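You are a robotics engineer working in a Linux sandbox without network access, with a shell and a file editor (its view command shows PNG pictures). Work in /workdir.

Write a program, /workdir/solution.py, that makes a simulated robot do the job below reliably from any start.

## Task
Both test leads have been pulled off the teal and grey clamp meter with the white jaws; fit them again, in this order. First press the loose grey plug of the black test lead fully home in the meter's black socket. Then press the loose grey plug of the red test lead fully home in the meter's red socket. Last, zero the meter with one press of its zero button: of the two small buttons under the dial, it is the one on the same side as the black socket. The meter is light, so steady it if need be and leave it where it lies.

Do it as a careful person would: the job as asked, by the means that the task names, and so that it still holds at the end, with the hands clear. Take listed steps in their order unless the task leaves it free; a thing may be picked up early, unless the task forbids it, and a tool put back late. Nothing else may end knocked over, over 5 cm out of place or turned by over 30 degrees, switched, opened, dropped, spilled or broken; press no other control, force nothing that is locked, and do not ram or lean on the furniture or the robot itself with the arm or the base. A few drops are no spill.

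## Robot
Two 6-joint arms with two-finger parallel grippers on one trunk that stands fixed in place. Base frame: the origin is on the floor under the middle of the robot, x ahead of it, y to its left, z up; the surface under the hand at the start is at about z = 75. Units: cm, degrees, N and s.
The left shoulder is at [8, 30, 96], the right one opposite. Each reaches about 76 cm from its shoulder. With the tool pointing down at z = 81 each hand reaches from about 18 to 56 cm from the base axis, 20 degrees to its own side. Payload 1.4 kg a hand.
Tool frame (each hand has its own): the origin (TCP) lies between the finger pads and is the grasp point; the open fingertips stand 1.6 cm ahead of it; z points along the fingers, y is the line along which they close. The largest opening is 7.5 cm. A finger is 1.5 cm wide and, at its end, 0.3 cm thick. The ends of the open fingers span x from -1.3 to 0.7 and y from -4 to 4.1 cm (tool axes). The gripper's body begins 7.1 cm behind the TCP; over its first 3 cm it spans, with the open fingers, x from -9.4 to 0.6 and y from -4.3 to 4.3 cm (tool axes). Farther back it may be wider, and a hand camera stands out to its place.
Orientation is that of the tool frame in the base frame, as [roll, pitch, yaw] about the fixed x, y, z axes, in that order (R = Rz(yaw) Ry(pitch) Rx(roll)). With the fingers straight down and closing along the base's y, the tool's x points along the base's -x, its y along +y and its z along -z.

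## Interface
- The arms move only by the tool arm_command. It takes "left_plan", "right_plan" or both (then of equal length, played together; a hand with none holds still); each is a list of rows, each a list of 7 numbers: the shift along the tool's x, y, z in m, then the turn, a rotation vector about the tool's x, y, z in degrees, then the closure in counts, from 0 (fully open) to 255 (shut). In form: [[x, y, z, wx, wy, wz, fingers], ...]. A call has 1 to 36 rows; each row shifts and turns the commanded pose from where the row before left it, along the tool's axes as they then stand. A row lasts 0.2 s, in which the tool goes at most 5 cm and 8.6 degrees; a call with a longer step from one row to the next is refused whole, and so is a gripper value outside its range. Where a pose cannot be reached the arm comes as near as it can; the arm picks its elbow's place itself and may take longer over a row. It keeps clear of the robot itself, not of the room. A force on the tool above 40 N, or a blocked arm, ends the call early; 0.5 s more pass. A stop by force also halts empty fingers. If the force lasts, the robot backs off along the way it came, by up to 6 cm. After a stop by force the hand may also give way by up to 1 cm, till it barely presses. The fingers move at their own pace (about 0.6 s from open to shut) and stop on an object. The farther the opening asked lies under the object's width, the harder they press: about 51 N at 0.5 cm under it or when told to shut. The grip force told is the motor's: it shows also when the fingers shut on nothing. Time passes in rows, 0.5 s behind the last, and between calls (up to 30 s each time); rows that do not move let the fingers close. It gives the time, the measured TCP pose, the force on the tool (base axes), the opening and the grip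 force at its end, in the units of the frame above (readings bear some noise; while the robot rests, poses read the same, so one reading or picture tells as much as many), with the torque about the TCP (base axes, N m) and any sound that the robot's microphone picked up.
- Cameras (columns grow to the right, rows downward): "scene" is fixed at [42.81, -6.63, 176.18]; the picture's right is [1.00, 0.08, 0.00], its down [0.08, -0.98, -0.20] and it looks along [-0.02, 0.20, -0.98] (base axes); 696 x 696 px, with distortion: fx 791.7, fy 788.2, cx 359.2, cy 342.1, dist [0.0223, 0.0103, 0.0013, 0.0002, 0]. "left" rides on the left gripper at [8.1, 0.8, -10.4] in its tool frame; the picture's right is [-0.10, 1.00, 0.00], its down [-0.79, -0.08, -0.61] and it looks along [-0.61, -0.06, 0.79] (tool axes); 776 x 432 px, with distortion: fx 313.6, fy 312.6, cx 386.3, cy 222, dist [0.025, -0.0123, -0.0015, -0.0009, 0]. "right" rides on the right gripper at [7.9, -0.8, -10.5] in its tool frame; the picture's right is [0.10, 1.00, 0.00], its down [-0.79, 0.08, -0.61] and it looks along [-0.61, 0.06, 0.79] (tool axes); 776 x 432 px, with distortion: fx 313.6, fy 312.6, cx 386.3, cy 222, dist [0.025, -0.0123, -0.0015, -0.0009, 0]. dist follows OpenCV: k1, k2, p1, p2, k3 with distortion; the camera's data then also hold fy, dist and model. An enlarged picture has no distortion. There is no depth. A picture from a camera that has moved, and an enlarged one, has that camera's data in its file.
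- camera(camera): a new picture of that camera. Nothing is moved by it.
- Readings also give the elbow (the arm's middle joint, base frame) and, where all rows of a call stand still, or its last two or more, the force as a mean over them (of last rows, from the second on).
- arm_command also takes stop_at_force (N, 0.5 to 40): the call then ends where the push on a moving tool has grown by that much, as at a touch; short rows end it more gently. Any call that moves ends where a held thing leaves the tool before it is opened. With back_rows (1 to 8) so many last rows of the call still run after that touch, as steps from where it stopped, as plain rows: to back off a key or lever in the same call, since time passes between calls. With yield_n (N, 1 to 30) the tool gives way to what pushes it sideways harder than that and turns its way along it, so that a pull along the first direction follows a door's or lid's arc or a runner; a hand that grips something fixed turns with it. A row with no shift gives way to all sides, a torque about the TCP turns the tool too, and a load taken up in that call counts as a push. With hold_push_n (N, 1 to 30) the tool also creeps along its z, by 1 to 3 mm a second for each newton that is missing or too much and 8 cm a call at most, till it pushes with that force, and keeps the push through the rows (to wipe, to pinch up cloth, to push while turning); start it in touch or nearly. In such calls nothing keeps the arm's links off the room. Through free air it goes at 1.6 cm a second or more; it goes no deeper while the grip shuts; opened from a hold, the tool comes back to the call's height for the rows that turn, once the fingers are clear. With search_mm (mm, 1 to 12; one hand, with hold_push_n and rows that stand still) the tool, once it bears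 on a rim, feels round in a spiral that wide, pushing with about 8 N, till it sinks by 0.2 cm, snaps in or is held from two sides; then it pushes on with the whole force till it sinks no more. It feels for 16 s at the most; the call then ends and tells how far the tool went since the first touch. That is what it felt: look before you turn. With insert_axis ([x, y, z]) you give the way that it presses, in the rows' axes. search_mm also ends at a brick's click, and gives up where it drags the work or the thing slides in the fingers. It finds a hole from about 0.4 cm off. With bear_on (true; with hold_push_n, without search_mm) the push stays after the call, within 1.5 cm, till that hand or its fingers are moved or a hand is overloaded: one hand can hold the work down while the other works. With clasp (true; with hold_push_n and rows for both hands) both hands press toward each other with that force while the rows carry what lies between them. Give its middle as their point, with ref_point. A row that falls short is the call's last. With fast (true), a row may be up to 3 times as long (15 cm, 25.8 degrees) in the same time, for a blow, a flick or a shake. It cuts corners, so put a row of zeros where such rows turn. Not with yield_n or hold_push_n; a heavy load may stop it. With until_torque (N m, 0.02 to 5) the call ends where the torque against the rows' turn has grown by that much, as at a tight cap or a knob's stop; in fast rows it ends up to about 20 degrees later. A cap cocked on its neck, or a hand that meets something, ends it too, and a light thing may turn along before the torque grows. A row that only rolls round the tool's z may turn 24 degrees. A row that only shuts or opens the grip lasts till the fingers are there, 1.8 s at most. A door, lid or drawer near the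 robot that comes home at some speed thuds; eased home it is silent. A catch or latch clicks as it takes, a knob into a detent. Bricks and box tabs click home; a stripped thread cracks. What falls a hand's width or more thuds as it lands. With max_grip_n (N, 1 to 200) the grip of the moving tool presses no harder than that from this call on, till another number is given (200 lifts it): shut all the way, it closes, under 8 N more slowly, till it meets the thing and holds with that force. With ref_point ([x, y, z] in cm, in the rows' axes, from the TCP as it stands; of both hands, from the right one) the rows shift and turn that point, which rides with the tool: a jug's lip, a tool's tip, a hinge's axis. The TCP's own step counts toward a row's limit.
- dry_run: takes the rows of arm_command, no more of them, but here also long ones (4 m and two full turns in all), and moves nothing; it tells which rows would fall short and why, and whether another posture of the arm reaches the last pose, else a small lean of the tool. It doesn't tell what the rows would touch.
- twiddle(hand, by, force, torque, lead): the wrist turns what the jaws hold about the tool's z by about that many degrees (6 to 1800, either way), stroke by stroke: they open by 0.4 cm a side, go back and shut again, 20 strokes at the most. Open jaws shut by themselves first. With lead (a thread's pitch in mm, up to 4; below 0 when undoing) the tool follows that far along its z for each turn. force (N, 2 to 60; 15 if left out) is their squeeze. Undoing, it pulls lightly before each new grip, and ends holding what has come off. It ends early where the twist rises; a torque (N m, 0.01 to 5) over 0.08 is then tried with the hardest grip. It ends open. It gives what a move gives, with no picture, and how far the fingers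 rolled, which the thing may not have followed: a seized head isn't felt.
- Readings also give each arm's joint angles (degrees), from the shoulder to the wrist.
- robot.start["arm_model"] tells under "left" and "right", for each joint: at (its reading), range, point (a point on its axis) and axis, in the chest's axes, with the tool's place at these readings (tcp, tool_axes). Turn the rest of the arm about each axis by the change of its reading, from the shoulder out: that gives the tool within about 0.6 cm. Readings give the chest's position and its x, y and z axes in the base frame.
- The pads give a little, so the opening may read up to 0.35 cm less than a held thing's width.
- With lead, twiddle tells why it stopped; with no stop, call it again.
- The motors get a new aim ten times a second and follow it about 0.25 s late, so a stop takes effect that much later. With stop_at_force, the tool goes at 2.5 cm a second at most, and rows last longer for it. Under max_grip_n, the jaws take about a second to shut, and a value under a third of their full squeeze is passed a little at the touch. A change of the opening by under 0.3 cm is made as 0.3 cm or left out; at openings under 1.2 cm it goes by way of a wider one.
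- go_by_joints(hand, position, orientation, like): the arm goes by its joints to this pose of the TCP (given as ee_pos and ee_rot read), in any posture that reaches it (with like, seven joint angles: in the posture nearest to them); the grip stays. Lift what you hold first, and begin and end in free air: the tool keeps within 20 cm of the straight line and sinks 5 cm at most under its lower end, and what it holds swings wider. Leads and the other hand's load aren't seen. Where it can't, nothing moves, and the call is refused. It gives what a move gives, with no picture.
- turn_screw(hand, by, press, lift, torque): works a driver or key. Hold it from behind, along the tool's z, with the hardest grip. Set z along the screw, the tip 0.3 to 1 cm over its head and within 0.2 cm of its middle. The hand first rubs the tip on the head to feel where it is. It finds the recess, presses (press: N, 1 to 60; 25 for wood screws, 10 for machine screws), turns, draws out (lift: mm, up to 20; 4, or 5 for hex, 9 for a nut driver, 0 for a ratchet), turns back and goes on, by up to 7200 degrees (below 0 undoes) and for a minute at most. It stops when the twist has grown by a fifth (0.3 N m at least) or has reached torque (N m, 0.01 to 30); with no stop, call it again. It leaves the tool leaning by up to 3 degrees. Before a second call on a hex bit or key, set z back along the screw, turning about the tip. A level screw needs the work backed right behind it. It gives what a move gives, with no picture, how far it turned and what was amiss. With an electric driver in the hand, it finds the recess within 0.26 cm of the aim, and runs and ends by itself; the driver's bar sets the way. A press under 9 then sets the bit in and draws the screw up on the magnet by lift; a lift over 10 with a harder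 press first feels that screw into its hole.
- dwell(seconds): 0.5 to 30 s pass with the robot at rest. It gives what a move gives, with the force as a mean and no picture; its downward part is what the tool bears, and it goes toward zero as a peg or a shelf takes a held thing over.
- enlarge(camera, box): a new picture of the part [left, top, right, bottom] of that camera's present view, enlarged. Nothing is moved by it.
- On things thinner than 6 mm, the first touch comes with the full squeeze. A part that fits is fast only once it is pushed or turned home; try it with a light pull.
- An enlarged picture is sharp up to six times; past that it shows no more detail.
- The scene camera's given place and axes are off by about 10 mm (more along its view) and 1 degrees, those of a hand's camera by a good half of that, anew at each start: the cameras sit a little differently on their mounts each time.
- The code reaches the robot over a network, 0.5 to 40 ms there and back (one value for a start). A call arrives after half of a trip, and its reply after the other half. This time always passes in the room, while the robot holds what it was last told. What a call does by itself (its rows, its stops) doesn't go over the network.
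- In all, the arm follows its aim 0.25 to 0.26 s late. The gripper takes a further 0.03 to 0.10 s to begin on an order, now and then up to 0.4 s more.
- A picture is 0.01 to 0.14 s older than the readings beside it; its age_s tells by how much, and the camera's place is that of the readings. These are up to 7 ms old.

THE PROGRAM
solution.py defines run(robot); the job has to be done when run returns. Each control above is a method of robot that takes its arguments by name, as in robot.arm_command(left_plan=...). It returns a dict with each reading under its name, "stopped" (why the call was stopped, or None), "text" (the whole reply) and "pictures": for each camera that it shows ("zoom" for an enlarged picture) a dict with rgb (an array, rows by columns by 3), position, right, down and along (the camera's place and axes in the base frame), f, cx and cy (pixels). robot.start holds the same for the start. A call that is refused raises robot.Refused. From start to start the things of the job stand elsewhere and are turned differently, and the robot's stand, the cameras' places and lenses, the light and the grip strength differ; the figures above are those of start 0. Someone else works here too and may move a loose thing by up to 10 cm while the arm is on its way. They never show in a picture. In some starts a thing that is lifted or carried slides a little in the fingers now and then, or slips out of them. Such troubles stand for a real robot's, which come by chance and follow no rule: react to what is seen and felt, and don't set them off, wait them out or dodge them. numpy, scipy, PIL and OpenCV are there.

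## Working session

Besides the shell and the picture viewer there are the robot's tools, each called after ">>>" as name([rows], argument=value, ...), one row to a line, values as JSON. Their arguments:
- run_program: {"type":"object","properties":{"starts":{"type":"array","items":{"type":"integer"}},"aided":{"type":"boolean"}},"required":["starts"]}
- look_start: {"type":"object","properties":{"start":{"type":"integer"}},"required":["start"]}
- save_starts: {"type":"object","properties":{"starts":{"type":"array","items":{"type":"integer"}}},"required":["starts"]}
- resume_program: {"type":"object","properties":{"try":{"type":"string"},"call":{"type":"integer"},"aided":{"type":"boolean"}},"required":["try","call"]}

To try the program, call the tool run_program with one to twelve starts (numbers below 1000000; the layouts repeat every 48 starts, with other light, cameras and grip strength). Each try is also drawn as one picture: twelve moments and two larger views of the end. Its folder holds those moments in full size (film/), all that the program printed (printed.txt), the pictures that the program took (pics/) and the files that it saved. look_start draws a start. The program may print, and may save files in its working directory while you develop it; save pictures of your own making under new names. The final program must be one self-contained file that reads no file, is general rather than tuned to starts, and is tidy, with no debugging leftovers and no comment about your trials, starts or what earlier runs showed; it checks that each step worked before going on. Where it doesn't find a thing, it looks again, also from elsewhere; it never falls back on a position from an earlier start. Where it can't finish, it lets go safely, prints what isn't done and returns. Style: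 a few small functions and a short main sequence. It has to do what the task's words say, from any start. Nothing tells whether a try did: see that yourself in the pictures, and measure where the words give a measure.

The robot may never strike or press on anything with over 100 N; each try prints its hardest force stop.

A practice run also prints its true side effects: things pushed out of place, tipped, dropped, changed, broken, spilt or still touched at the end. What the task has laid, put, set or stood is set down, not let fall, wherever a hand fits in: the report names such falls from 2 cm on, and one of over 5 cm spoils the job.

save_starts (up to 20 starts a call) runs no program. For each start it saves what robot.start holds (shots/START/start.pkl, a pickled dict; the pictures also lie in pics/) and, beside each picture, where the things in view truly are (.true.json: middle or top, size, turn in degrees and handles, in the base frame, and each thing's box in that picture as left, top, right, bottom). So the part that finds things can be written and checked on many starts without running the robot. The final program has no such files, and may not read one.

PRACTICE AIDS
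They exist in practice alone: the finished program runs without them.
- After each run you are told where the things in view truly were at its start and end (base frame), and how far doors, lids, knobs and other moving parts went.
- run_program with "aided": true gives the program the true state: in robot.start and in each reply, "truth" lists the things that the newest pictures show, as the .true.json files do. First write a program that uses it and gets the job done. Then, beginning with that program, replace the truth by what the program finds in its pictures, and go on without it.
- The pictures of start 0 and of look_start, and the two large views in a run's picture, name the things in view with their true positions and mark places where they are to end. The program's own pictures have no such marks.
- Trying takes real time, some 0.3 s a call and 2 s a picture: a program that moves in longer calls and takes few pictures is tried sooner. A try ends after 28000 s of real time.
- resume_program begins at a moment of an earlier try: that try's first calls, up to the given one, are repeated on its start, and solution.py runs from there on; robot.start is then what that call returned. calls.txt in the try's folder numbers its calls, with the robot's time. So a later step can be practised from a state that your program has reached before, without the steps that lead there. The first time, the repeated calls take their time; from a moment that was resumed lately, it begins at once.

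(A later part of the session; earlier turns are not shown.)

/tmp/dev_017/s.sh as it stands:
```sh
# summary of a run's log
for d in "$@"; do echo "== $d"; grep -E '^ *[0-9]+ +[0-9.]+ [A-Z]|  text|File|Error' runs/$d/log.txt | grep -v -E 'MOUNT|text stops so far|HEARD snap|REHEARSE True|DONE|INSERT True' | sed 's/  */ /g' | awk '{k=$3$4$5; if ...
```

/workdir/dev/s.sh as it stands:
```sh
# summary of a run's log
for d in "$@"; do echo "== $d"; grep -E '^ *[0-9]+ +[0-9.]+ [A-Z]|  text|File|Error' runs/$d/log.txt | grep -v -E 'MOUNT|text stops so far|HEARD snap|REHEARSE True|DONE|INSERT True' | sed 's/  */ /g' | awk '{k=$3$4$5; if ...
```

```bash
cd /workdir; cat dev/p5_plan.py; cat dev/p1_geom.py
```

```text
# ---------------------------------------------------------------- room for the hands

HOPELESS = 100.0


def bench_top(height=TABLE):
    return [(np.eye(4), (-100, -200, 0), (200, 200, height), 0)]


def meter_solids(meter):
    """The case, the jaws, the trigger and the dial."""
    return [(meter, (-1.8, -2.5, -2.6), (13.8, 2.5, -0.5), 0.5), (meter, (14, -1.9, -1.8), (21.4, 1.9, -1.3), 0.5),
            (meter, (8.5, 0, -3), (15, 5, -0.5), 0), (meter, (5, -1.5, 0), (8, 1.5, 0.6), 0)]


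def plug_solids(colour, plug):
    height, tail_height, _, length = PLUG_SIZES[colour]
    return [(plug, (0, 0, 0.3), (0, 0, height - 0.4), 0.55), (plug, (0, 0, tail_height), (length + 2, 0, tail_height), 0.45)]


def underside(colour, plug):
    return apply(plug, PLUGS[colour]["barrel"])[..., 2].min(-1)


def fingers(T, gap):
    """Points on the fingers of a tool at T, as balls."""
    ends = [np.linspace(part[:4], part[4:], 4).reshape(-1, 2, 2, 3) for part in finger_parts(gap).values()]
    return balls(apply(T, np.vstack([np.linspace(end[:, 0], end[:, 1], 4).reshape(-1, 3) for end in ends])))


def hand(T, gap):
    """Balls that fill the rest of the hand: the fingers' carriages, the body, the motor and the camera."""
    parts = np.vstack([grid((-3.4, -0.8), (-gap / 2 - 0.8, gap / 2 + 0.8), (-4.8,), (1.5,)).T, grid((-7.2, -4.4, -1.6), (-2.3, 2.3), (-9.3,), (2.8,)).T,
                       [(-4.4, 0, -13.5, 4), (3.5, 0, -12, 1.5), (8.4, 0, -11.2, 2.2)]])
    return balls(apply(T, parts[:, :3]), parts[:, 3])


def limb(side, T, gap):
    """Balls that fill the hand and the arm."""
    elbow, bend, wrist = np.moveaxis(skeleton(side, joints_of(side, T)), -2, 0)
    middles = np.stack([wrist, *np.linspace(bend, elbow, 5), *np.linspace(elbow, SHOULDER[side], 4)[1:3]], -2)
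    return np.concatenate([hand(T, gap), balls(middles, (6, 6, 4.5, 4.5, 5.5, 6.5, 6, 5))], -2)


def shortfall(have, want):
    """A cost that grows from 0, at what is wanted, to hopeless where nothing is left."""
    return HOPELESS * (have <= 0) + 10 * ramp(have, want, 0) ** 2


def awkwardness(side, poses, gap, solids, room):
    """How near tool poses, and the way down to them, bring the arm to its limits and the hand to solids."""
    cost = shortfall(np.minimum(leeway(side, poses), leeway(side, shifted(poses, HOVER * Z)) + 3), 14)
    ok = cost < HOPELESS
    if ok.any():
        cost[ok] += shortfall(clearance(fingers(poses[ok], gap), solids), room) + shortfall(clearance(hand(poses[ok], gap), solids), 1.2)
    return cost


def discomfort(poses):
    """A hand that leans far sees the bench poorly."""
    return ((np.degrees(np.arcsin(np.clip(-poses[..., 2, 0], -1, 1))) - 12) / 18) ** 2


def cheapest(costs, *stacks):
    best = np.unravel_index(costs.argmin(), costs.shape)
    return costs[best], *(np.broadcast_to(stack, (*costs.shape, 4, 4))[best] for stack in stacks)


def first_clear(costs, rooms, clear, *stacks):
    """The cheapest choice for two arms that passes the test; those like one that fails, or with no more room, cost more."""
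    costs = costs + np.zeros_like(rooms)
    for _ in range(30):
        cost, *choice = cheapest(costs, *stacks)
        if cost >= HOPELESS or clear is None or clear(*choice):
            return cost, *choice
        failed = costs.argmin()
        costs += 3 * (rooms < rooms.flat[failed] + 0.7) + 3 * (norm((stacks[-1] - choice[-1])[..., :3, 3], axis=-1) < 0.01)
    return HOPELESS, *choice


# ---------------------------------------------------------------- leads

class Lead(NamedTuple):
    """In the meter's frame: where a lead stays put and where it heads for, its length up to there if pinned, and the turn that straightens it."""
    anchor: np.ndarray
    course: np.ndarray
    free: float
    ease: float


def read_lead(view, colour, plug, meter):
    """A lead counts as pinned if it heads into the meter or goes out of sight at its edge, and does not show on its face."""
    points, shows = trace_lead(view, colour, plug)
    points, plug = apply(inv(meter), points) * [1, 1, 0] - 1.55 * Z, inv(meter) @ plug
    onward = points + (points - points[np.maximum(np.arange(len(points)) - 3, 0)])
    gaps, gaps_onward = (clearance(balls(course[:, None]), meter_solids(np.eye(4))) for course in (points, onward))
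    lengths, first = LEAD_STEP * np.arange(len(points)), np.append(gaps[:-1] < 0.5, True).argmax()
    spare, there = lengths - norm(points - SOCKETS[colour], axis=1), slice(first, first + 10)
    lost = gaps_onward[first] < -0.6 or ((shows < 0.25) & (gaps < 0.3))[there].any() or gaps[-1] < 1.3 and first + 4 > len(points)
    pinned = lost and ((shows > 0.5) & (gaps < -0.9))[there].sum() < 4 and spare[first] < 22
    last = first if pinned else np.append(spare[:-1] > 12, True).argmax()
    chords = np.unwrap([bearing(plug[:3, 0]), *bearing(points[:last + 1] - plug[:3, 3]), bearing(points[last] - SOCKETS[colour])], period=360)
    course = points[last] + 8 * pinned * unit(plug[:3, 3] - points[last]) * [1, 1, 0]
    return Lead(points[last], course, lengths[last] if pinned else np.inf, chords[-1] - chords[0])


def first_lift(plug, lead):
    """Up, and toward the lead; no farther than a short, pinned lead allows."""
    return min(3.2, 0.5 + 0.3 * lead.free) * Z + 1.2 * plug[:3, 0] * [1, 1, 0]


def lacking(colour, lead):
    """By how much a pinned lead is too short for its plug to be brought to the socket."""
    return norm((lead.anchor - SOCKETS[colour])[:2]) + 12 - lead.free


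def lead_costs(colour, lead, seats):
    """For plugs seated in these ways, how near tail and lead will pass to what has to stay clear."""
    _, tail_height, _, length = PLUG_SIZES[colour]
    tails, share = apply(seats, block(np.linspace(1, length, 5), (0,), (tail_height,))), np.linspace(0, 1, 30)[:, None]
    ends = tails[:, -1:]
    curves = (1 - share) ** 2 * ends + 2 * share * (1 - share) * (ends + 8 * seats[:, None, :3, 0]) + share ** 2 * lead.course
    trails = np.concatenate([tails, curves], 1)
    keep_clear = [(curves, SOCKETS[colour]), (trails, ZERO)] + [(trails, SOCKETS["red"])] * (colour == "black")
    return 5 * ramp(seats[:, 0, 0], 0.1, 0.9) + sum(shortfall(norm((points - place)[..., :2], axis=-1).min(1) + 0.1, 3.2) for points, place in keep_clear)


# ---------------------------------------------------------------- choosing grasps

class Grasp(NamedTuple):
    """The tool's pose in the plug's frame as the fingers begin to shut and once they have, and what follows on the grasp."""
    cost: float
    side: str
    opening: float
    tool: np.ndarray
    shut: np.ndarray
    way: np.ndarray
    sequel: str


SEATS = {colour: frame(place + SEATED * Z, spin(np.arange(0, 360, 6), Z)) for colour, place in SOCKETS.items()}


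def barrel_grasps(colour):
    """The tool in the plug's frame, with its pads on both sides of the barrel."""
    flip, tilt = grid((0, 180), range(0, 46, 5))
    poses, lowest = tool((0, 0, 0), flip, tilt), {"black": 0.9, "red": 0.38}[colour] + 0.44 * np.sin(np.radians(tilt))
    return shifted(poses, lowest[:, None] * Z - apply(poses, (0.25, 0, 1.45)))


def rod_grasps(plug, rod):
    """The tool in the plug's frame, from about above, with its pads on both sides of a round part that lies along the rod's x."""
    up = (plug @ rod)[2, :3]
    roll, flip, tilt = grid(range(-30, 31, 10), (0, 180), range(-10, 41, 10))
    poses = tool((0, 0, 0), flip, tilt)
    poses = shifted(poses, (0.4 * abs(np.sin(np.radians(tilt))) - 0.25)[:, None] * Z - apply(poses, np.outer(0.2 + 0.1 * np.sign(tilt), X)[:, None] + 1.45 * Z)[:, 0])
    return rod @ frame(R=spin(roll - np.degrees(np.arctan2(up[1], up[2])), X)) @ poses


def seat_reach(bench, side, poses):
    return awkwardness(side, bench.meter @ poses, 1.7, bench_top(bench.meter[2, 3] - 3.1) + meter_solids(bench.meter), 0.3) + 2 * discomfort(bench.meter @ poses)


def crowding(colour, poses, seats, others):
    """How near the fingers at these poses, and the tails of plugs in these seats, come to other solids."""
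    tails = balls(apply(seats, np.outer(range(1, 7), X) + PLUG_SIZES[colour][1] * Z), 0.5)
    return shortfall(clearance(fingers(poses, 1.4), others) - 0.4, 0.6) + shortfall(clearance(tails, others), 1)


def hindrance(bench):
    """For each way to turn the black plug in its socket, how much harder that makes it to seat the red one."""
    seats, total = SEATS["red"][::2], 0
    for tools in np.split(barrel_grasps("red"), 2):
        poses = seats @ tools[1::2, None]
        costs = np.min([seat_reach(bench, side, poses) for side in SHOULDER], 0) + 5 * ramp(seats[:, 0, 0], 0.1, 0.9)
        total += np.array([(costs + crowding("red", poses, seats, plug_solids("black", black))).min().clip(0, 30) / 2 for black in SEATS["black"]])
    return total - total.min()


def seat_costs(bench, side, colour, helds, lead, straight=None):
    """The costs of all ways to turn plugs held like this over their socket; straight is the hand's heading for a straight lead."""
    seats = SEATS[colour]
    poses = seats @ inv(helds)[:, None]
    cost = seat_reach(bench, side, poses) + lead_costs(colour, lead, seats) + bench.doubt(colour + " seat", seats)
    for other, seat in bench.seated.items():
        cost += crowding(colour, poses, seats, plug_solids(other, seat))
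    bend = (bearing(lead.course - SOCKETS[colour]) - bearing(seats[:, :3, 0]) + 180) % 360 - 180
    looped = 0 if straight is None else abs(straight[:, None] - heading_of(bench.meter @ poses) - bend) > 180
    return cost + 5 * (bend / 150) ** 2 + 3 * looped + bench.hindrance, seats


def choose_meeting(bench, giver, colour, held, lead, clear=None):
    """Where to hold up a plug by its tail for the other hand: the cost, the plug's pose, and that hand's grasp."""
    taker, takes, holder = OTHER[giver], barrel_grasps(colour), inv(held)
    take_costs = (seat_costs(bench, taker, colour, inv(takes), lead)[0].min(1) + shortfall(apart(hand(takes, 2.2), hand(holder, 0.7)), 1.5)
                  + shortfall(np.minimum(*(apart(fingers(takes, gap), fingers(holder, 1.2)) for gap in (1, 2.2))) - 0.35, 0.8))
    x, y, yaw, roll, pitch = grid((30, 37), (-12, 0, 12), range(0, 360, 15), range(-75, 76, 15), (-30, -15, 0, 15))
    plugs = frame(np.column_stack([x, y, np.full_like(x, TABLE + 14)]), spin(yaw, Z) @ spin(pitch, Y) @ spin(roll, X))
    span = apply(bench.meter, lead.anchor) - plugs[:, :3, 3]
    base = shortfall(leeway(giver, plugs @ holder), 25) + norm(span, axis=1) / 12 + (angle(span, plugs[:, :3, 0]) / 120) ** 2 + bench.doubt("meeting", plugs)
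    options = []
    for k in np.argsort(take_costs)[:6]:
        cost = base + take_costs[k] + sum(shortfall(leeway(taker, plugs @ frame(height * Z) @ takes[k]), 25) for height in (0, 8)) / 2
        best = np.argsort(cost)[:150]
        limbs = limb(giver, plugs[best] @ holder, 0.7), limb(taker, plugs[best] @ takes[k], 2.2)
        ways_in = limb(taker, shifted(plugs[best] @ frame(8 * Z) @ takes[k], (5 * np.sign(SHOULDER[taker][1]) * Y + Z) * np.arange(3)[:, None, None]), 2.2)
        room = np.min([apart(limbs[0][:, -8:], limbs[1]), apart(limbs[0], limbs[1][:, -8:]), apart(limbs[0], ways_in).min(0) - 3], 0)
        cost = cost[best] + shortfall(room, 7) + sum(shortfall(clearance(part, bench_top()) - 3, 5) for part in limbs)
        options.append((cost, room, plugs[best], takes[k, None]))
    costs, rooms, plugs, takes = map(np.array, zip(*options))
    return first_clear(costs, rooms, clear, plugs, takes)


def direct_grasps(bench, side, colour, plug, lead, solids):
    """Grasps by the barrel, from which the plug can be seated; the closing pads may set a leaning plug straighter."""
    shuts, pivot = barrel_grasps(colour), 0.4 * PLUG_SIZES[colour][0] * Z
    later = seat_costs(bench, side, colour, inv(shuts), lead, heading_of(plug @ shuts) + lead.ease)[0].min(1)
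    for roll in (0, 10, 20, 28):
        righting, opening = frame(pivot, spin(-np.sign(plug[2, 1]) * roll, X)) @ frame(-pivot), 2.6 + roll / 40
        poses = plug @ righting @ shuts
        costs = awkwardness(side, poses, opening, solids + bench_top(underside(colour, plug)), 0.35) + discomfort(poses) / 2 + roll / 4
        for cost, after, shut in zip(costs, later, shuts):
            yield Grasp(cost + min(after, 45), side, opening, righting @ shut, shut, -righting[:3, 2], "seat" if after < 45 else "lay down")


def indirect_grasps(bench, side, colour, plug, lead, solids):
    """Grasps by the tail, for handing the plug over, and across the barrel, for laying it down elsewhere."""
    height, tail_height, neck, _ = PLUG_SIZES[colour]
    for rod, opening in (frame((neck + 0.9, 0, tail_height)), 1.9), (frame(0.5 * height * Z, spin(-90, Y)), 2.4):
        tools = rod_grasps(plug, rod)
        costs = awkwardness(side, plug @ tools, opening, solids + bench_top(underside(colour, plug) - 0.2), 0.4) + discomfort(plug @ tools) / 2
        costs += shortfall(clearance(fingers(tools, opening), plug_solids(colour, np.eye(4))), 0.35)
        for k in np.argsort(costs)[:8]:
            after = 12 + choose_meeting(bench, side, colour, inv(tools[k]), lead)[0] if rod[0, 3] and costs[k] < HOPELESS else 50
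            way = inv(plug)[:3, :3] @ (tools[k][:3, 1] @ plug[2, :3] * (plug @ tools[k])[:3, 1] - Z)
            yield Grasp(costs[k] + min(after, 50), side, opening, tools[k], tools[k], unit(way), "hand over" if after < 50 else "lay down")


def grasps(bench, sides, colour, plug, lead, solids):
    """The ways to take a plug, best first."""
    found = []
    for kind in (direct_grasps, indirect_grasps):
        if all(grasp.cost > 18 for grasp in found):
            found += [grasp._replace(cost=grasp.cost + bench.doubt(colour + side, grasp.tool))
                      for side in sides for grasp in kind(bench, side, colour, plug, lead, solids) if grasp.cost < HOPELESS]
    return sorted(found, key=lambda grasp: grasp.cost)


def hold_costs(bench, side, lead):
    """The costs and the poses, in the meter's frame, of grips across the meter's case or its jaws."""
    x, flip, tilt = grid((0, 2, 4, 6, 16.8), (0, 180), range(0, 41, 8))
    holds = tool(np.column_stack([x, 0 * x, -1.9 - 0.3 * (x > 15)]), flip, tilt) @ frame(0.4 * X - TIP)
    cost = awkwardness(side, bench.meter @ holds, 7.5, bench_top() + meter_solids(bench.meter) + bench.seated_solids(), 0.6)
    return cost + abs(x - lead.anchor[0]) / 3 + discomfort(bench.meter @ holds) + bench.doubt("hold", holds), holds


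def choose_pull(bench, side, colour, held, plug, lead, clear=None):
    """For drawing a pinned lead out: the other hand's grip on the meter, this hand's pose meanwhile, and its shift."""
    end, anchor = apply(plug, PLUGS[colour]["lead"][:32].mean(0)), apply(bench.meter, lead.anchor)
    heading, tilt, roll = grid(heading_of(plug @ inv(held)) + np.arange(-60, 61, 20), range(0, 46, 15), range(-45, 46, 15))
    waits = tool((0, 0, 0), heading, tilt, roll)
    waits = shifted(waits, end - apply(waits @ held @ inv(plug), end))
    wait_costs = awkwardness(side, waits, 1, bench_top() + meter_solids(bench.meter) + bench.seated_solids(), 1.5) + degrees_between(waits, plug @ inv(held)) / 30
    wait_costs += shortfall(underside(colour, waits @ held) - TABLE + 0.5, 1.5)
    veer, rise = grid(range(-75, 76, 25), (20, 35, 55))
    shifts = anchor + spin(bearing(end - anchor) + veer, Z) @ spin(rise, -Y) @ X * (lead.free + lacking(colour, lead) + 5) - end
    ends = shifted(waits[:, None], shifts)
    pull_costs = wait_costs[:, None] + shortfall(leeway(side, ends), 14) + abs(veer) / 25 + rise / 20 + shortfall(30 - abs(ends[..., 1, 3]), 8)
    costs, holds = hold_costs(bench, OTHER[side], lead)
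    best, limbs = np.argsort(costs)[:20], (limb(side, waits[:, None], 1), limb(side, ends, 1))
    helpers = limb(OTHER[side], shifted(bench.meter @ holds[best, None], np.outer((0, HOVER), Z)), 7.5)
    rooms = np.array([np.minimum(apart(limbs[0], np.vstack(helper)), apart(limbs[1], helper[0])) for helper in helpers])
    return first_clear(costs[best, None, None] + pull_costs + shortfall(rooms + 2, 9), rooms, clear, holds[best, None, None], waits[:, None], frame(shifts))


def choose_puller(bench, colour, plug, lead):
    """The side that should take a plug with a pinned lead, so that the other can steady the meter."""
    def cost(side):
        ways = grasps(bench, [side], colour, plug, lead, meter_solids(bench.meter) + bench.seated_solids())
        return ways[0].cost + choose_pull(bench, side, colour, inv(ways[0].shut), shifted(plug, first_lift(plug, lead)), lead)[0] if ways else np.inf
    return min(SHOULDER, key=cost)


def choose_rest(bench, arm, lead):
    """The tool's pose for standing its plug on a bare spot nearby, as upright as it can and handy for a new grasp."""
    here, anchor, takes = arm.pose @ arm.held, apply(bench.meter, lead.anchor), barrel_grasps(arm.colour)
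    spots = bench.spots[np.argsort(norm(bench.spots - here[:3, 3], axis=1))[:80:2], None]
    poses = tool(spots, *grid(heading_of(arm.pose) + np.arange(-90, 91, 30), range(-15, 46, 10), range(-45, 46, 15))).reshape(-1, 4, 4)
    lowest = np.minimum(apply(poses @ arm.held, THE_PLUG[arm.colour].corners)[..., 2].min(-1), apply(poses, TIP)[..., 2] - 0.5)
    poses = shifted(poses, (TABLE + 1.5 - lowest)[..., None] * Z)
    plugs = poses @ arm.held
    cost = (angle(plugs[:, :3, 2], Z) / 6 + norm((plugs - here)[:, :2, 3], axis=1) / 4 + degrees_between(plugs, here) / 40 + bench.doubt("rest", poses)
            + 5 * np.maximum(norm(plugs[:, :3, 3] - anchor, axis=1) - lead.free - 2, 0))
    best = np.argsort(cost + shortfall(leeway(arm.side, poses), 14))[:400]
    later = np.min([shortfall(leeway(side, plugs[best, None] @ takes) - 6, 14) + seat_costs(bench, side, arm.colour, inv(takes), lead)[0].min(1)
                    for side in SHOULDER], (0, 2))
    return cheapest(cost[best] + later.clip(0, 20) / 2 + awkwardness(arm.side, poses[best], 2, bench_top() + meter_solids(bench.meter), 1.5), poses[best])[1]


def choose_press(bench, side):
    """Cost and tool pose, in the meter's frame, of the best way to put the shut fingertips on the zero button."""
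    aside = (0, 0.45, -0.3)[sum(name == "press" for name, _ in bench.failed) % 3]
    presses = tool(ZERO + aside * Y, *grid(range(0, 360, 10), range(15, 51, 5))) @ frame(-TIP)
    solids = bench_top(bench.meter[2, 3] - 3.1) + meter_solids(bench.meter)[1:] + bench.seated_solids()
    return cheapest(awkwardness(side, bench.meter @ presses, 0, solids, 1.3) + discomfort(bench.meter @ presses) + bench.doubt("press", presses), presses)
"""Fits both test leads to the clamp meter, black before red, and then presses its zero button."""
from contextlib import suppress
from itertools import product
from typing import Callable, NamedTuple

import cv2
import numpy as np
from scipy.optimize import least_squares, nnls
from scipy.spatial.transform import Rotation

X, Y, Z = np.eye(3)
inv, norm = np.linalg.inv, np.linalg.norm


class Trouble(Exception):
    """A step did not work this time."""


def need(value, trouble):
    if value is None or isinstance(value, (bool, np.bool_)) and not value:
        raise Trouble(trouble)
    return value


# ---------------------------------------------------------------- geometry (cm, degrees; poses may come in stacks)

def unit(v):
    return v / norm(v, axis=-1, keepdims=True)


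def turn(vector):
    return Rotation.from_rotvec(np.reshape(vector, (-1, 3)), degrees=True).as_matrix().reshape(*np.shape(vector), 3)


def spin(degrees, axis):
    return turn(np.multiply.outer(degrees, axis))


def turn_of(R):
    return Rotation.from_matrix(R).as_rotvec(degrees=True)


def frame(origin=(0, 0, 0), R=np.eye(3)):
    T = np.zeros((*np.broadcast_shapes(np.shape(origin)[:-1], R.shape[:-2]), 4, 4))
    T[..., :3, :3], T[..., :3, 3], T[..., 3, 3] = R, origin, 1
    return T


def apply(T, points):
    origin = T[..., :3, 3] if np.ndim(points) == 1 else T[..., None, :3, 3]
    return np.asarray(points, float) @ T[..., :3, :3].swapaxes(-1, -2) + origin


def shifted(T, by):
    return frame(T[..., :3, 3] + by, T[..., :3, :3])


def angle(a, b):
    return np.degrees(np.arccos(np.clip((unit(a) * unit(b)).sum(-1), -1, 1)))


def degrees_between(A, B):
    return np.degrees(np.arccos(np.clip(((A * B)[..., :3, :3].sum((-1, -2)) - 1) / 2, -1, 1)))


def bearing(v):
    return np.degrees(np.arctan2(v[..., 1], v[..., 0]))


def ramp(value, zero, one):
    return np.clip((value - zero) / (one - zero), 0, 1)


def grid(*axes):
    """Every combination of the values, one array for each axis."""
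    return np.array(list(product(*axes)), float).T


def balls(points, radius=0.0):
    return np.concatenate([points, np.broadcast_to(radius, points.shape[:-1])[..., None]], -1)


def clearance(things, solids):
    """The gap between balls and solids, which are boxes with rounded edges: pose, lowest corner, highest corner, radius."""
    gaps = np.full(things.shape[:-2], np.inf)
    for pose, low, high, radius in solids:
        local = apply(inv(pose), things[..., :3])
        beyond = np.maximum(low - local, local - high)
        gaps = np.minimum(gaps, (norm(np.maximum(beyond, 0), axis=-1) + np.minimum(beyond.max(-1), 0) - things[..., 3]).min(-1) - radius)
    return gaps


def apart(a, b):
    a, b = a[..., :, None, :], b[..., None, :, :]
    return (norm(a[..., :3] - b[..., :3], axis=-1) - a[..., 3] - b[..., 3]).min((-1, -2))
```

```bash
cd /workdir; N=60 sh dev/s.sh 018_start9 018_start11 018_start15; ls runs/018_start9; cat dev/hook.py
```

```text
== 018_start9
 13 11.6 SURVEY [60.81 -6.72 78.1 ] z[0.02 0.02 1. ] h12 [] False
 22 11.6 PLUG black [49.64 -2.74 75.06] z[-0.09 0.13 0.99] h137 anchor [-39.19 1.25] free inf ease 55 lacks -inf spots 136
 24 35.8 GRASP right seat [49.88 -3.7 74.9 ] z[-0.04 0.14 0.99] h138 cost 4.8 flip 1 h-43 t42 r-4 right 0
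 31 46.8 TAKEN 1.0
 38 55.1 CARRY yaw 168 h-0 t33 r-2
 51 71.6 PRESS False
 65 86.4 PRESS False
121 144.5 STOPPED stopped in row 10 (right hand): the arm was blocked; the commanded pose is now the measured one
121 144.5 text stopped in row 10 (right hand): the arm was blocked; the commanded pose is now the measured one
122 145.3 PRESS True
128 152.8 SURVEY [60.95 -6.81 78.1 ] z[0.02 0.02 1. ] h13 ['black'] False
137 152.8 PLUG red [39.01 -7.31 75.04] z[-0.11 0.07 0.99] h-155 anchor [-28.97 3.55] free inf ease -21 lacks -inf spots 165
139 167.8 GRASP right seat [39.15 -8.53 74.37] z[-0.05 0.08 1. ] h-154 cost 8.8 flip 1 h26 t35 r-5 right 0
145 178.3 TAKEN 1.0
152 183.9 CARRY yaw -168 h23 t31 r-1
172 209.7 STOPPED stopped in row 10 (right hand): the arm was blocked; the commanded pose is now the measured one
172 209.7 text stopped in row 10 (right hand): the arm was blocked; the commanded pose is now the measured one
173 216.1 STOPPED stopped in row 27 (right hand): the arm was blocked; the commanded pose is now the measured one
173 216.1 text stopped in row 27 (right hand): the arm was blocked; the commanded pose is now the measured one
174 216.9 PRESS False
192 237.3 STOPPED stopped in row 10 (right hand): the arm was blocked; the commanded pose is now the measured one
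192 237.3 text stopped in row 10 (right hand): the arm was blocked; the commanded pose is now the measured one
193 243.7 STOPPED stopped in row 27 (right hand): the arm was blocked; the commanded pose is now the measured one
193 243.7 text stopped in row 27 (right hand): the arm was blocked; the commanded pose is now the measured one
194 244.5 PRESS True
200 253.3 SURVEY [60.62 -6.96 78.1 ] z[0.02 0.02 1. ] h13 ['black', 'red'] False
200 253.3 BEGIN zero_meter
217 287.7 HEARD click
218 289.2 HEARD click
218 289.2 PRESS True
221 295.3 SURVEY [60.62 -6.96 78.1 ] z[0.02 0.02 1. ] h13 ['black', 'red'] True
221 295.3 END
== 018_start11
 13 10.5 SURVEY [57.63 -5.8 78.1 ] z[-0.01 0.09 1. ] h3 [] False
 22 10.5 PLUG black [47.63 22.07 75. ] z[ 0.01 -0.01 1. ] h30 anchor [ 7.08 14.83] free inf ease 37 lacks -inf spots 94
 24 35.9 GRASP right seat [47.26 20.18 74.75] z[0.04 0.01 1. ] h30 cost 7.4 flip 0 h30 t43 r1 right 0
 30 47.9 TAKEN 0.99
 33 50.1 text right hand out of reach, approached as far as the arm can: row 2 (row 2: the arm is stretched; short by 1.3 cm and 0.0 degrees)
 33 50.1 PRINT Starting this step again: the right arm has stopped, as a pose is out of reach.
 33 50.1 BEGIN lay_down
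 40 62.4 SURVEY [57.64 -5.8 78.1 ] z[-0.01 0.09 1. ] h3 [] False
 49 62.4 PLUG black [49.02 22.98 75. ] z[ 0. -0.01 1. ] h27 anchor [ 7.29 14.81] free inf ease 38 lacks -inf spots 98
 60 111.3 PRINT Starting this step again: the plug looks different from every side.
 62 120.4 SURVEY [57.64 -5.8 78.1 ] z[-0.01 0.09 1. ] h3 [] False
 71 120.4 PLUG black [49.02 22.98 75. ] z[ 0. -0.01 1. ] h27 anchor [ 7.29 14.81] free inf ease 38 lacks -inf spots 99
 73 136.1 GRASP left seat [48.7 20.31 75.75] z[-0.05 0.04 1. ] h26 cost 17.5 flip 0 h26 t36 r-3 right 0
 79 147.5 TAKEN 0.99
 86 153.5 CARRY yaw -12 h-33 t40 r-4
106 176.5 STOPPED stopped in row 11 (left hand): the arm was blocked; the commanded pose is now the measured one
106 176.5 text stopped in row 11 (left hand): the arm was blocked; the commanded pose is now the measured one
107 177.2 PRESS False
134 203.3 STOPPED stopped in row 11 (left hand): the arm was blocked; the commanded pose is now the measured one
134 203.3 text stopped in row 11 (left hand): the arm was blocked; the commanded pose is now the measured one
135 204.1 PRESS True
141 211.9 SURVEY [57.41 -5.73 78.1 ] z[-0. 0.09 1. ] h3 ['black'] False
150 211.9 PLUG red [42.54 -0.36 75.02] z[-0.05 0.01 1. ] h141 anchor [-24.22 -13.6 ] free inf ease 70 lacks -inf spots 128
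152 226.2 GRASP right seat [41.86 -2.38 74.94] z[ 0.06 -0.03 1. ] h141 cost 4.6 flip 1 h-39 t32 r-1 right 0
160 238.5 TAKEN 0.97
167 246.6 CARRY yaw -114 h78 t27 r-1
189 281.4 PRESS False
225 332.1 PRESS True
232 343.9 SURVEY [57.38 -5.63 78.1 ] z[-0. 0.09 1. ] h3 ['black', 'red'] False
232 343.9 BEGIN zero_meter
246 370.0 PRINT Starting this step again: the meter is not where it was.
249 378.1 SURVEY [57.28 -5.84 78.1 ] z[-0.01 0.08 1. ] h5 ['black', 'red'] False
249 378.1 BEGIN zero_meter
264 400.1 HEARD click, click
265 401.4 PRESS True
268 407.7 SURVEY [57.29 -5.84 78.1 ] z[-0.01 0.09 1. ] h5 ['black', 'red'] True
268 407.7 END
== 018_start15
 13 11.0 SURVEY [61.41 -6.48 78.1 ] z[-0. 0.1 1. ] h-2 [] False
 22 11.0 PLUG black [44.32 17.75 75.01] z[-0.01 -0.01 1. ] h-116 anchor [-22.81 3.91] free inf ease -72 lacks -inf spots 104
 24 35.5 GRASP right seat [44.19 17.51 75.13] z[-0.01 0. 1. ] h-115 cost 6.6 flip 1 h65 t40 r-0 right 0
 30 47.4 TAKEN 0.98
 37 53.4 CARRY yaw 180 h-0 t40 r-5
 51 72.9 STOPPED stopped in row 10 (right hand): the arm was blocked; the commanded pose is now the measured one
 51 72.9 text stopped in row 10 (right hand): the arm was blocked; the commanded pose is now the measured one
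 52 73.6 PRESS True
 58 82.8 SURVEY [61.85 -6.41 78.1 ] z[-0. 0.1 1. ] h-2 ['black'] False
 67 82.8 PLUG red [46.02 3.17 75.06] z[-0.13 0.13 0.98] h-28 anchor [-1.9 3.34] free 11 ease 140 lacks 6 spots 132
 69 115.4 GRASP left lay down [45.63 2.3 75.67] z[-0. 0.02 1. ] h-30 cost 45.0 flip 0 h-30 t11 r-1 right 0
 77 131.9 TAKEN 0.98
 79 133.0 BEGIN draw_lead
 94 169.2 PRINT Starting this step again: the plug has to be put down and taken anew.
 94 169.2 BEGIN lay_down
104 185.9 SURVEY [ 61.6 -10.95 78.1 ] z[-0.02 -0.01 1. ] h21 ['black'] False
113 185.9 PLUG red [40.86 -2.58 75.07] z[-0.12 0.15 0.98] h-29 anchor [2.2 2.92] free 18 ease 113 lacks -2 spots 133
115 208.7 GRASP right seat [40.76 -2.82 75.33] z[-0.03 0.1 0.99] h-29 cost 18.6 flip 0 h-29 t34 r-4 right 0
121 224.0 TAKEN 0.96
128 230.0 CARRY yaw 6 h29 t32 r-0
159 267.7 PRESS False
175 286.3 STOPPED stopped in row 9 (right hand): the arm was blocked; the commanded pose is now the measured one
175 286.3 text stopped in row 9 (right hand): the arm was blocked; the commanded pose is now the measured one
176 292.5 STOPPED stopped in row 26 (right hand): the arm was blocked; the commanded pose is now the measured one
176 292.5 text stopped in row 26 (right hand): the arm was blocked; the commanded pose is now the measured one
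177 293.2 PRESS True
184 304.9 SURVEY [ 61.74 -11.02 78.1 ] z[-0.02 -0.01 1. ] h22 ['black', 'red'] False
184 304.9 BEGIN zero_meter
198 331.2 HEARD click, click, click
199 332.7 PRESS True
202 338.4 SURVEY [ 61.92 -10.94 78.1 ] z[-0.02 -0.01 1. ] h22 ['black', 'red'] True
202 338.4 END
calls.txt
film
film.png
log.pkl
log.txt
pics
printed.txt
solution.py


# ================= development hook
import pickle as _pickle, time as _time, traceback as _tb
np.set_printoptions(precision=2, suppress=True, linewidth=200)
_LOG=[]; _TXT=[]; _S={'t':0,'n':0,'view':None}; _LIMIT=globals().get('_LIMIT',620)
class _Late(Exception): pass
def _say(*a): _TXT.append(f"{_S['n']:3d} {_S['t']:5.1f} "+' '.join(str(x) for x in a))
def print(*a): _say('PRINT',*a)
def _pp(T): return f"{T[:3,3]} z{T[:3,2]} h{bearing(T[:3,0]):.0f}"
def _tl(T): return f"h{heading_of(T):.0f} t{np.degrees(np.arcsin(-T[2,0])):.0f} r{np.degrees(np.arcsin(T[2,1])):.0f}"
class _Robot:
    def __init__(s,r): s.r=r; s.start=r.start; s.Refused=r.Refused
    def __getattr__(s,name):
        def call(**k):
            if _S['t']>_LIMIT: raise _Late()
            rep=getattr(s.r,name)(**k); _S['n']+=1; _S['t']=rep.get('time_s',_S['t']); _S['reply']=rep
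            if rep.get('stopped'): _say('STOPPED',rep['stopped'])
            if rep.get('heard'): _say('HEARD',rep['heard'])
            if name=='arm_command':
                odd=[l for l in rep['text'].split('\n') if l.strip() and 'joints allow' not in l and 'stops so far' not in l and not l.startswith(('left_','right_','time_s','chest','heard','It is shown','pictures'))]
                if odd: _say('  text',' / '.join(odd)[:260])
            return rep
        return call
def _wrap(owner,name,after,before=None):
    f=owner[name] if isinstance(owner,dict) else getattr(owner,name)
    def g(*a,**k):
        if before: before(*a,**k)
        r=f(*a,**k)
        if after: after(r,*a,**k)
        return r
    if isinstance(owner,dict): owner[name]=g
    else: setattr(owner,name,g)
def _look(v,cam,*a):
    p=dict(_S['reply']['pictures']['zoom']); p['rgb']=cv2.imencode('.jpg',p['rgb'],[1,93])[1]
    v.log=dict(tag='view',riders=v.riders,n=_S['n'],cam=cam.name,pic=p,cast=cam.cast,fix=cam.fix,hidden=v.hidden,pose=getattr(cam,'pose',None),gap=getattr(cam,'gap',None),fits=[]); _LOG.append(v.log)
def _kind(model):
    return 'meter' if model is meter_model else next((c for c in PLUGS if any(cell.cell_contents is PLUGS[c] for cell in model.__closure__)),'finger')
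def _best(r,view,model,guesses,*a,**k):
    view.log['hidden']=view.hidden; view.log['fits'].append((_kind(model),r[0],float(r[1]),float(r[2]),guesses[0]))
    _say(' fit',view.log['cam'],_kind(model),_pp(r[0]),f'{r[1]:.2f} {r[2]:.0f} moved',r[0][:3,3]-guesses[0][:3,3],f'{degrees_between(r[0],guesses[0]):.0f}')
def _play(r,arm,poses):
    _say('  move',arm.side[0],len(poses),arm.pose[:3,3],_tl(arm.pose),'lag',arm.aim[:3,3]-arm.pose[:3,3],'F',np.array(arm.reply[arm.side+'_force']),'gap',arm.gap,f'lee{leeway(arm.side,arm.aim):.0f}')
    _LOG.append(dict(tag='move',n=_S['n'],side=arm.side,aim=arm.aim,pose=arm.pose))
_G=globals()
_wrap(Camera,'look',_look); _wrap(_G,'best_fit',_best); _wrap(Arm,'play',_play)
_wrap(Arm,'calibrate',lambda r,arm:_say('MOUNT',arm.side,arm.mount[:3,3]))
_wrap(Arm,'press',lambda r,*a,**k:_say('PRESS',r))
_wrap(Arm,'nudge',None,lambda arm,shift,*a:_say(' nudge',shift))
_wrap(Arm,'settle',None,lambda arm,goal,way:_say(' settle',apply(goal,TIP)-apply(arm.pose,TIP),f'{degrees_between(goal,arm.pose):.1f}'))
_wrap(Bench,'rehearse',lambda r,*a:_say('REHEARSE',r,_S['reply']['text'][:170]))
_wrap(Bench,'survey',lambda r,b:_say('SURVEY',_pp(b.meter),list(b.seated),b.zeroed))
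_wrap(Bench,'find_plug',lambda r,b,c:_say('PLUG',c,_pp(r[0]),'anchor',r[1].anchor[:2],f'free {r[1].free:.0f} ease {r[1].ease:.0f} lacks {lacking(c,r[1]):.0f} spots {len(b.spots)}'))
_wrap(_G,'reach_for',lambda r,*a:_say('GRASP',r[1].side,r[1].sequel,_pp(r[0].pose),f'cost {r[1].cost:.1f} flip {int(r[1].tool[0,0]>0)}',_tl(r[0].pose@r[1].tool),f'right {degrees_between(r[1].tool,r[1].shut):.0f}'))
_wrap(_G,'take',lambda r,t,*a:_say('TAKEN',t.arm.gap))
_wrap(_G,'carry',lambda r,*a:_say('CARRY yaw',round(bearing(r[1][:3,0])),_tl(r[0].arm.pose)))
def _ins(r,bench,meter,seat):
    _say('INSERT',r)
    if r:
        arm=meter.arm; keep=meter.pose,arm.held,arm.taken
        try:
            meter.follow(); d=(inv(meter.pose)@arm.pose@arm.held)[:3,3]-seat[:3,3]; e=(inv(meter.pose)@arm.fix@arm.told)[:3,3]-seat[:3,3]; s=unit(e*[1,1,0])
            _say(' bias',arm.side,arm.colour,np.array([d@s,d@np.cross(Z,s),d[2]]),f'elev {90-angle(e,Z):.0f} tail {seat[:3,0]@s:.0f} from {bearing(s):.0f}')
        except Trouble: pass
        meter.pose,arm.held,arm.taken=keep
_wrap(_G,'insert',_ins)
for _n in ('draw_lead','hand_over','lay_down','zero_meter'): _wrap(_G,_n,lambda r,*a,_n=_n:_say('DONE',_n),lambda *a,_n=_n:_say('BEGIN',_n))
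_run=run
def run(robot):
    try: _run(_Robot(robot)); _say('END')
    except _Late: _say('LATE')
    except Exception: _say('CRASH',_tb.format_exc())
    finally:
        _pickle.dump(_LOG,open('log.pkl','wb')); open('log.txt','w').write('\n'.join(_TXT)+'\n')
```

```bash
cd /workdir; cat runs/018_start9/printed.txt | head -30; awk '$1>=200' runs/018_start9/log.txt | cut -c1-170; echo; awk '$1>=249' runs/018_start11/log.txt | cut -c1-170;  echo; awk '$1>=184' runs/018_start15/log.txt | cut -c1-170
```

```text
200 253.3  fit scene meter [60.69 -6.86 77.38] z[0.02 0.02 1.  ] h13 0.81 373 moved [-0.96  0.54 -0.29] 2
200 253.3 SURVEY [60.62 -6.96 78.1 ] z[0.02 0.02 1.  ] h13 ['black', 'red'] False
200 253.3 BEGIN zero_meter
201 259.7   move r 18 [63.44 -7.18 84.93] h62 t47 r2 lag [0.38 0.39 0.  ] F [ 0.8 -0.1  1.5] gap 0.0 lee11
202 259.7  fit right meter [61.33 -7.41 77.81] z[ 0.04 -0.    1.  ] h14 0.67 219 moved [0.56 0.77 0.39] 2
202 259.7  settle [ 0.92  1.13 -2.1 ] 2.7
203 265.3   move r 8 [64.37 -6.09 82.8 ] h64 t49 r2 lag [0.41 0.41 0.05] F [-3.5 -1.1  1.2] gap 0.0 lee8
204 265.3  fit right meter [61.46 -7.56 77.92] z[ 0.04 -0.01  1.  ] h14 0.70 199 moved [ 0.13 -0.15  0.12] 1
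204 265.3  nudge [ 0.03 -0.17 -2.48]
205 267.8   move r 7 [64.28 -6.23 80.75] h64 t49 r1 lag [ 0.48  0.38 -0.4 ] F [3.5 0.7 1.4] gap 0.0 lee10
206 267.8  fit right meter [61.51 -7.52 77.85] z[ 0.04 -0.01  1.  ] h14 0.67 178 moved [ 0.05  0.04 -0.08] 0
207 267.8  fit right meter [61.53 -7.52 77.82] z[ 0.04 -0.01  1.  ] h14 0.69 205 moved [ 0.06  0.04 -0.11] 1
207 267.8  nudge [ 0.18 -0.   -0.53]
208 273.5   move r 3 [64.29 -6.32 79.61] h64 t49 r1 lag [0.64 0.47 0.2 ] F [ 0.1 -0.4  0.2] gap 0.0 lee10
209 273.5  fit right meter [61.62 -7.47 77.87] z[ 0.04 -0.01  1.  ] h13 0.62 159 moved [0.09 0.05 0.06] 0
210 273.5  fit right meter [61.62 -7.47 77.87] z[ 0.04 -0.01  1.  ] h14 0.65 188 moved [0.1  0.05 0.06] 0
210 273.5  settle [0.3  0.14 1.56] 1.2
211 278.6   move r 9 [64.66 -6.25 81.5 ] h64 t50 r2 lag [ 0.56  0.49 -0.12] F [-10.   -2.    1.5] gap 0.0 lee7
212 278.6  fit right meter [61.55 -7.55 77.88] z[ 0.04 -0.01  1.  ] h14 0.69 191 moved [-0.08 -0.08  0.  ] 0
213 278.6  fit right meter [61.55 -7.55 77.89] z[ 0.04 -0.01  1.  ] h14 0.70 214 moved [-0.07 -0.08  0.02] 0
213 278.6  nudge [-0.16 -0.02 -1.22]
214 282.8   move r 4 [64.54 -6.21 80.47] h64 t50 r2 lag [ 0.51  0.43 -0.32] F [1.7 0.1 1.9] gap 0.0 lee9
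215 282.8  fit right meter [61.56 -7.49 77.85] z[ 0.04 -0.01  1.  ] h14 0.68 177 moved [ 0.    0.05 -0.04] 0
216 282.8  fit right meter [61.57 -7.48 77.83] z[ 0.04 -0.01  1.  ] h13 0.66 195 moved [ 0.01  0.06 -0.06] 0
216 282.8  nudge [-0.07 -0.   -1.44]
217 287.7 HEARD click
217 287.7   move r 6 [64.72 -6.09 79.51] h64 t50 r2 lag [ 0.25  0.3  -0.82] F [-2.  -0.9  3.2] gap 0.0 lee10
218 289.2 HEARD click
218 289.2   move r 5 [64.61 -6.16 80.96] h64 t50 r2 lag [0.86 0.27 1.76] F [11.   1.6 -2. ] gap 0.0 lee10
218 289.2 PRESS True
218 289.2 DONE zero_meter
219 291.0   move r 6 [64.61 -6.35 84.89] h63 t49 r3 lag [1.07 0.43 2.83] F [ 2.2 -0.1 -1.2] gap 0.0 lee2
220 295.3   move r 19 [ 25.11 -45.11  95.46] h-34 t14 r-2 lag [-0.11  0.11 -1.46] F [ 4.  -3.   2.3] gap 0.0 lee15
221 295.3  fit scene meter [60.69 -6.85 77.33] z[0.02 0.02 1.  ] h13 0.80 366 moved [-0.64  0.56 -0.48] 2
221 295.3 SURVEY [60.62 -6.96 78.1 ] z[0.02 0.02 1.  ] h13 ['black', 'red'] True
221 295.3 END

249 378.1  fit scene meter [57.54 -5.97 77.35] z[-0.01  0.08  1.  ] h5 0.80 382 moved [ 0.63  1.64 -0.83] 3
249 378.1 SURVEY [57.28 -5.84 78.1 ] z[-0.01  0.08  1.  ] h5 ['black', 'red'] False
249 378.1 BEGIN zero_meter
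250 385.4   move l 21 [59.12 -5.46 85.9 ] h-26 t45 r-4 lag [ 0.65 -0.34  0.42] F [-10.8   8.2  -1.3] gap 0.0 lee17
251 385.4  fit left meter [56.85 -9.06 79.74] z[-0.08  0.13  0.99] h4 0.83 272 moved [-0.12 -0.56  0.9 ] 5
251 385.4  settle [ 0.41 -1.04 -1.02] 2.7
252 390.2   move l 8 [59.54 -6.64 85.17] h-27 t47 r-5 lag [ 0.65 -0.15  0.14] F [-2.6  0.7  1. ] gap 0.0 lee18
253 390.2  fit left meter [56.91 -8.66 79.8 ] z[-0.07  0.14  0.99] h4 0.88 261 moved [0.06 0.4  0.06] 0
253 390.2  settle [ 0.03  0.62 -0.28] 0.5
254 392.8   move l 8 [59.58 -6.02 84.49] h-27 t47 r-5 lag [ 0.66 -0.16  0.54] F [-4.   1.5  0.5] gap 0.0 lee19
255 392.8  fit left meter [56.87 -8.62 79.83] z[-0.07  0.14  0.99] h4 0.86 263 moved [-0.04  0.04  0.03] 0
255 392.8  nudge [ 0.16 -0.32 -2.13]
256 394.9   move l 6 [59.74 -6.28 82.71] h-27 t47 r-5 lag [ 0.65 -0.19  0.17] F [ 0.7 -1.1  1.4] gap 0.0 lee19
257 394.9  fit left meter [56.78 -8.64 79.76] z[-0.07  0.14  0.99] h4 0.83 237 moved [-0.1  -0.01 -0.08] 0
257 394.9  nudge [-0.11 -0.05 -0.42]
258 396.0   move l 2 [59.74 -6.35 82.47] h-28 t47 r-6 lag [ 0.56 -0.17 -0.01] F [ 0.5 -0.7  1.6] gap 0.0 lee19
259 396.0  fit left meter [56.72 -8.69 79.74] z[-0.07  0.14  0.99] h4 0.81 229 moved [-0.05 -0.05 -0.02] 0
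259 396.0  nudge [-0.16 -0.04 -0.2 ]
260 397.3   move l 2 [59.47 -6.3  81.9 ] h-28 t47 r-6 lag [ 0.68 -0.25  0.36] F [ 2.6 -0.7  2.2] gap 0.0 lee19
261 397.3  fit left meter [56.75 -8.66 79.78] z[-0.08  0.14  0.99] h4 0.80 212 moved [0.03 0.03 0.04] 0
261 397.3  nudge [ 0.18 -0.09  0.03]
262 398.4   move l 2 [59.51 -6.35 81.87] h-28 t47 r-6 lag [ 0.81 -0.29  0.41] F [-4.   1.9  1.1] gap 0.0 lee19
263 398.4  fit left meter [56.75 -8.68 79.75] z[-0.08  0.14  0.99] h4 0.78 208 moved [-0.01 -0.02 -0.03] 0
263 398.4  nudge [ 0.19 -0.17 -0.77]
264 400.1 HEARD click, click
264 400.1   move l 4 [59.89 -6.7  81.57] h-28 t48 r-6 lag [ 0.62 -0.1  -0.08] F [ 3.2 -1.3  2.2] gap 0.0 lee19
265 401.4   move l 4 [59.41 -6.6  82.25] h-28 t47 r-6 lag [ 1.04 -0.47  2.65] F [ 9.6 -5.7 -2.7] gap 0.0 lee19
265 401.4 PRESS True
265 401.4 DONE zero_meter
266 402.9   move l 5 [59.38 -6.15 87.18] h-28 t47 r-6 lag [ 0.7  -0.23  2.66] F [-3.   2.1 -3.8] gap 0.0 lee18
267 407.7   move l 21 [25.18 45.3  95.62] h35 t14 r2 lag [-0.18 -0.3  -1.62] F [ 1.2 -0.4 -1.3] gap 0.0 lee15
268 407.7  fit scene meter [57.55 -5.97 77.37] z[-0.01  0.09  1.  ] h5 0.79 364 moved [ 0.7   3.09 -2.38] 5
268 407.7 SURVEY [57.29 -5.84 78.1 ] z[-0.01  0.09  1.  ] h5 ['black', 'red'] True
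268 407.7 END

184 304.9  fit scene meter [ 62.03 -11.3   77.24] z[-0.02 -0.01  1.  ] h22 0.74 336 moved [ 0.05 -0.31 -0.64] 3
184 304.9 SURVEY [ 61.74 -11.02  78.1 ] z[-0.02 -0.01  1.  ] h22 ['black', 'red'] False
184 304.9 BEGIN zero_meter
185 310.8   move r 18 [63.82 -9.71 86.54] h22 t35 r0 lag [ 0.28  0.58 -0.38] F [-1.8 -0.2  1.6] gap 0.0 lee8
186 310.8  fit right meter [ 61.93 -11.07  78.09] z[0.02 0.03 1.  ] h23 0.84 224 moved [ 0.29  0.2  -0.28] 4
186 310.8  settle [ 0.7   1.06 -3.36] 9.1
187 316.2   move r 8 [64.4  -8.29 83.22] h14 t39 r-1 lag [ 0.33  0.31 -0.42] F [-1.3 -0.8  1. ] gap 0.0 lee13
188 316.2  fit right meter [ 62.07 -10.93  78.04] z[0.02 0.03 1.  ] h23 0.85 207 moved [ 0.14  0.14 -0.05] 0
188 316.2  nudge [ 0.1  -0.27 -2.7 ]
189 318.5   move r 7 [64.4  -8.55 80.47] h13 t38 r-2 lag [ 0.37  0.31 -0.39] F [0.5 0.3 1.7] gap 0.0 lee15
190 318.5  fit right meter [ 62.11 -10.86  78.03] z[0.01 0.03 1.  ] h23 0.72 123 moved [ 0.04  0.08 -0.  ] 0
190 318.5  nudge [ 0.13  0.09 -0.  ]
191 319.8   move r 2 [64.37 -8.55 80.34] h13 t38 r-2 lag [ 0.52  0.4  -0.27] F [-5.  -2.9  0.8] gap 0.0 lee15
192 319.8  fit right meter [ 62.15 -10.87  78.03] z[0.01 0.03 1.  ] h23 0.69 119 moved [ 0.04 -0.01 -0.01] 0
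193 319.8  fit right meter [ 62.15 -10.86  78.02] z[0.02 0.03 1.  ] h23 0.72 134 moved [ 0.04 -0.01 -0.01] 0
193 319.8  nudge [ 0.21  0.08 -0.01]
194 325.0   move r 2 [64.53 -8.47 80.19] h13 t39 r-2 lag [ 0.56  0.4  -0.13] F [-7.2 -3.5  0.9] gap 0.0 lee15
195 325.0  fit right meter [ 62.13 -10.84  78.02] z[0.01 0.03 1.  ] h23 0.64 106 moved [-0.02  0.03 -0.01] 0
196 325.0  fit right meter [ 62.15 -10.85  78.01] z[0.01 0.03 1.  ] h23 0.68 125 moved [-0.01  0.02 -0.01] 0
196 325.0  nudge [ 0.02 -0.02 -0.89]
197 329.8   move r 4 [64.6  -8.36 79.89] h13 t39 r-2 lag [ 0.51  0.27 -0.73] F [-2.  -1.   2.6] gap 0.0 lee16
197 329.8  nudge [-0.06 -0.13 -0.59]
198 331.2 HEARD click, click, click
198 331.2   move r 4 [64.77 -8.29 79.9 ] h13 t40 r-2 lag [ 0.29  0.08 -1.34] F [7.6 2.9 5. ] gap 0.0 lee16
199 332.7   move r 5 [64.78 -8.37 81.1 ] h13 t40 r-2 lag [0.69 0.36 2.  ] F [ 2.1  0.5 -2. ] gap 0.0 lee16
199 332.7 PRESS True
199 332.7 DONE zero_meter
200 334.2   move r 5 [65.07 -8.17 86.52] h13 t40 r-2 lag [0.49 0.33 1.57] F [ 9.3  3.1 -1.1] gap 0.0 lee10
201 338.4   move r 18 [ 25.11 -44.96  95.18] h-35 t14 r-2 lag [-0.11 -0.04 -1.18] F [ 2.8 -1.3  1.6] gap 0.0 lee15
202 338.4  fit scene meter [ 62.21 -11.21  77.27] z[-0.02 -0.01  1.  ] h22 0.74 334 moved [ 0.27 -0.15 -0.82] 4
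202 338.4 SURVEY [ 61.92 -10.94  78.1 ] z[-0.02 -0.01  1.  ] h22 ['black', 'red'] True
202 338.4 END
```

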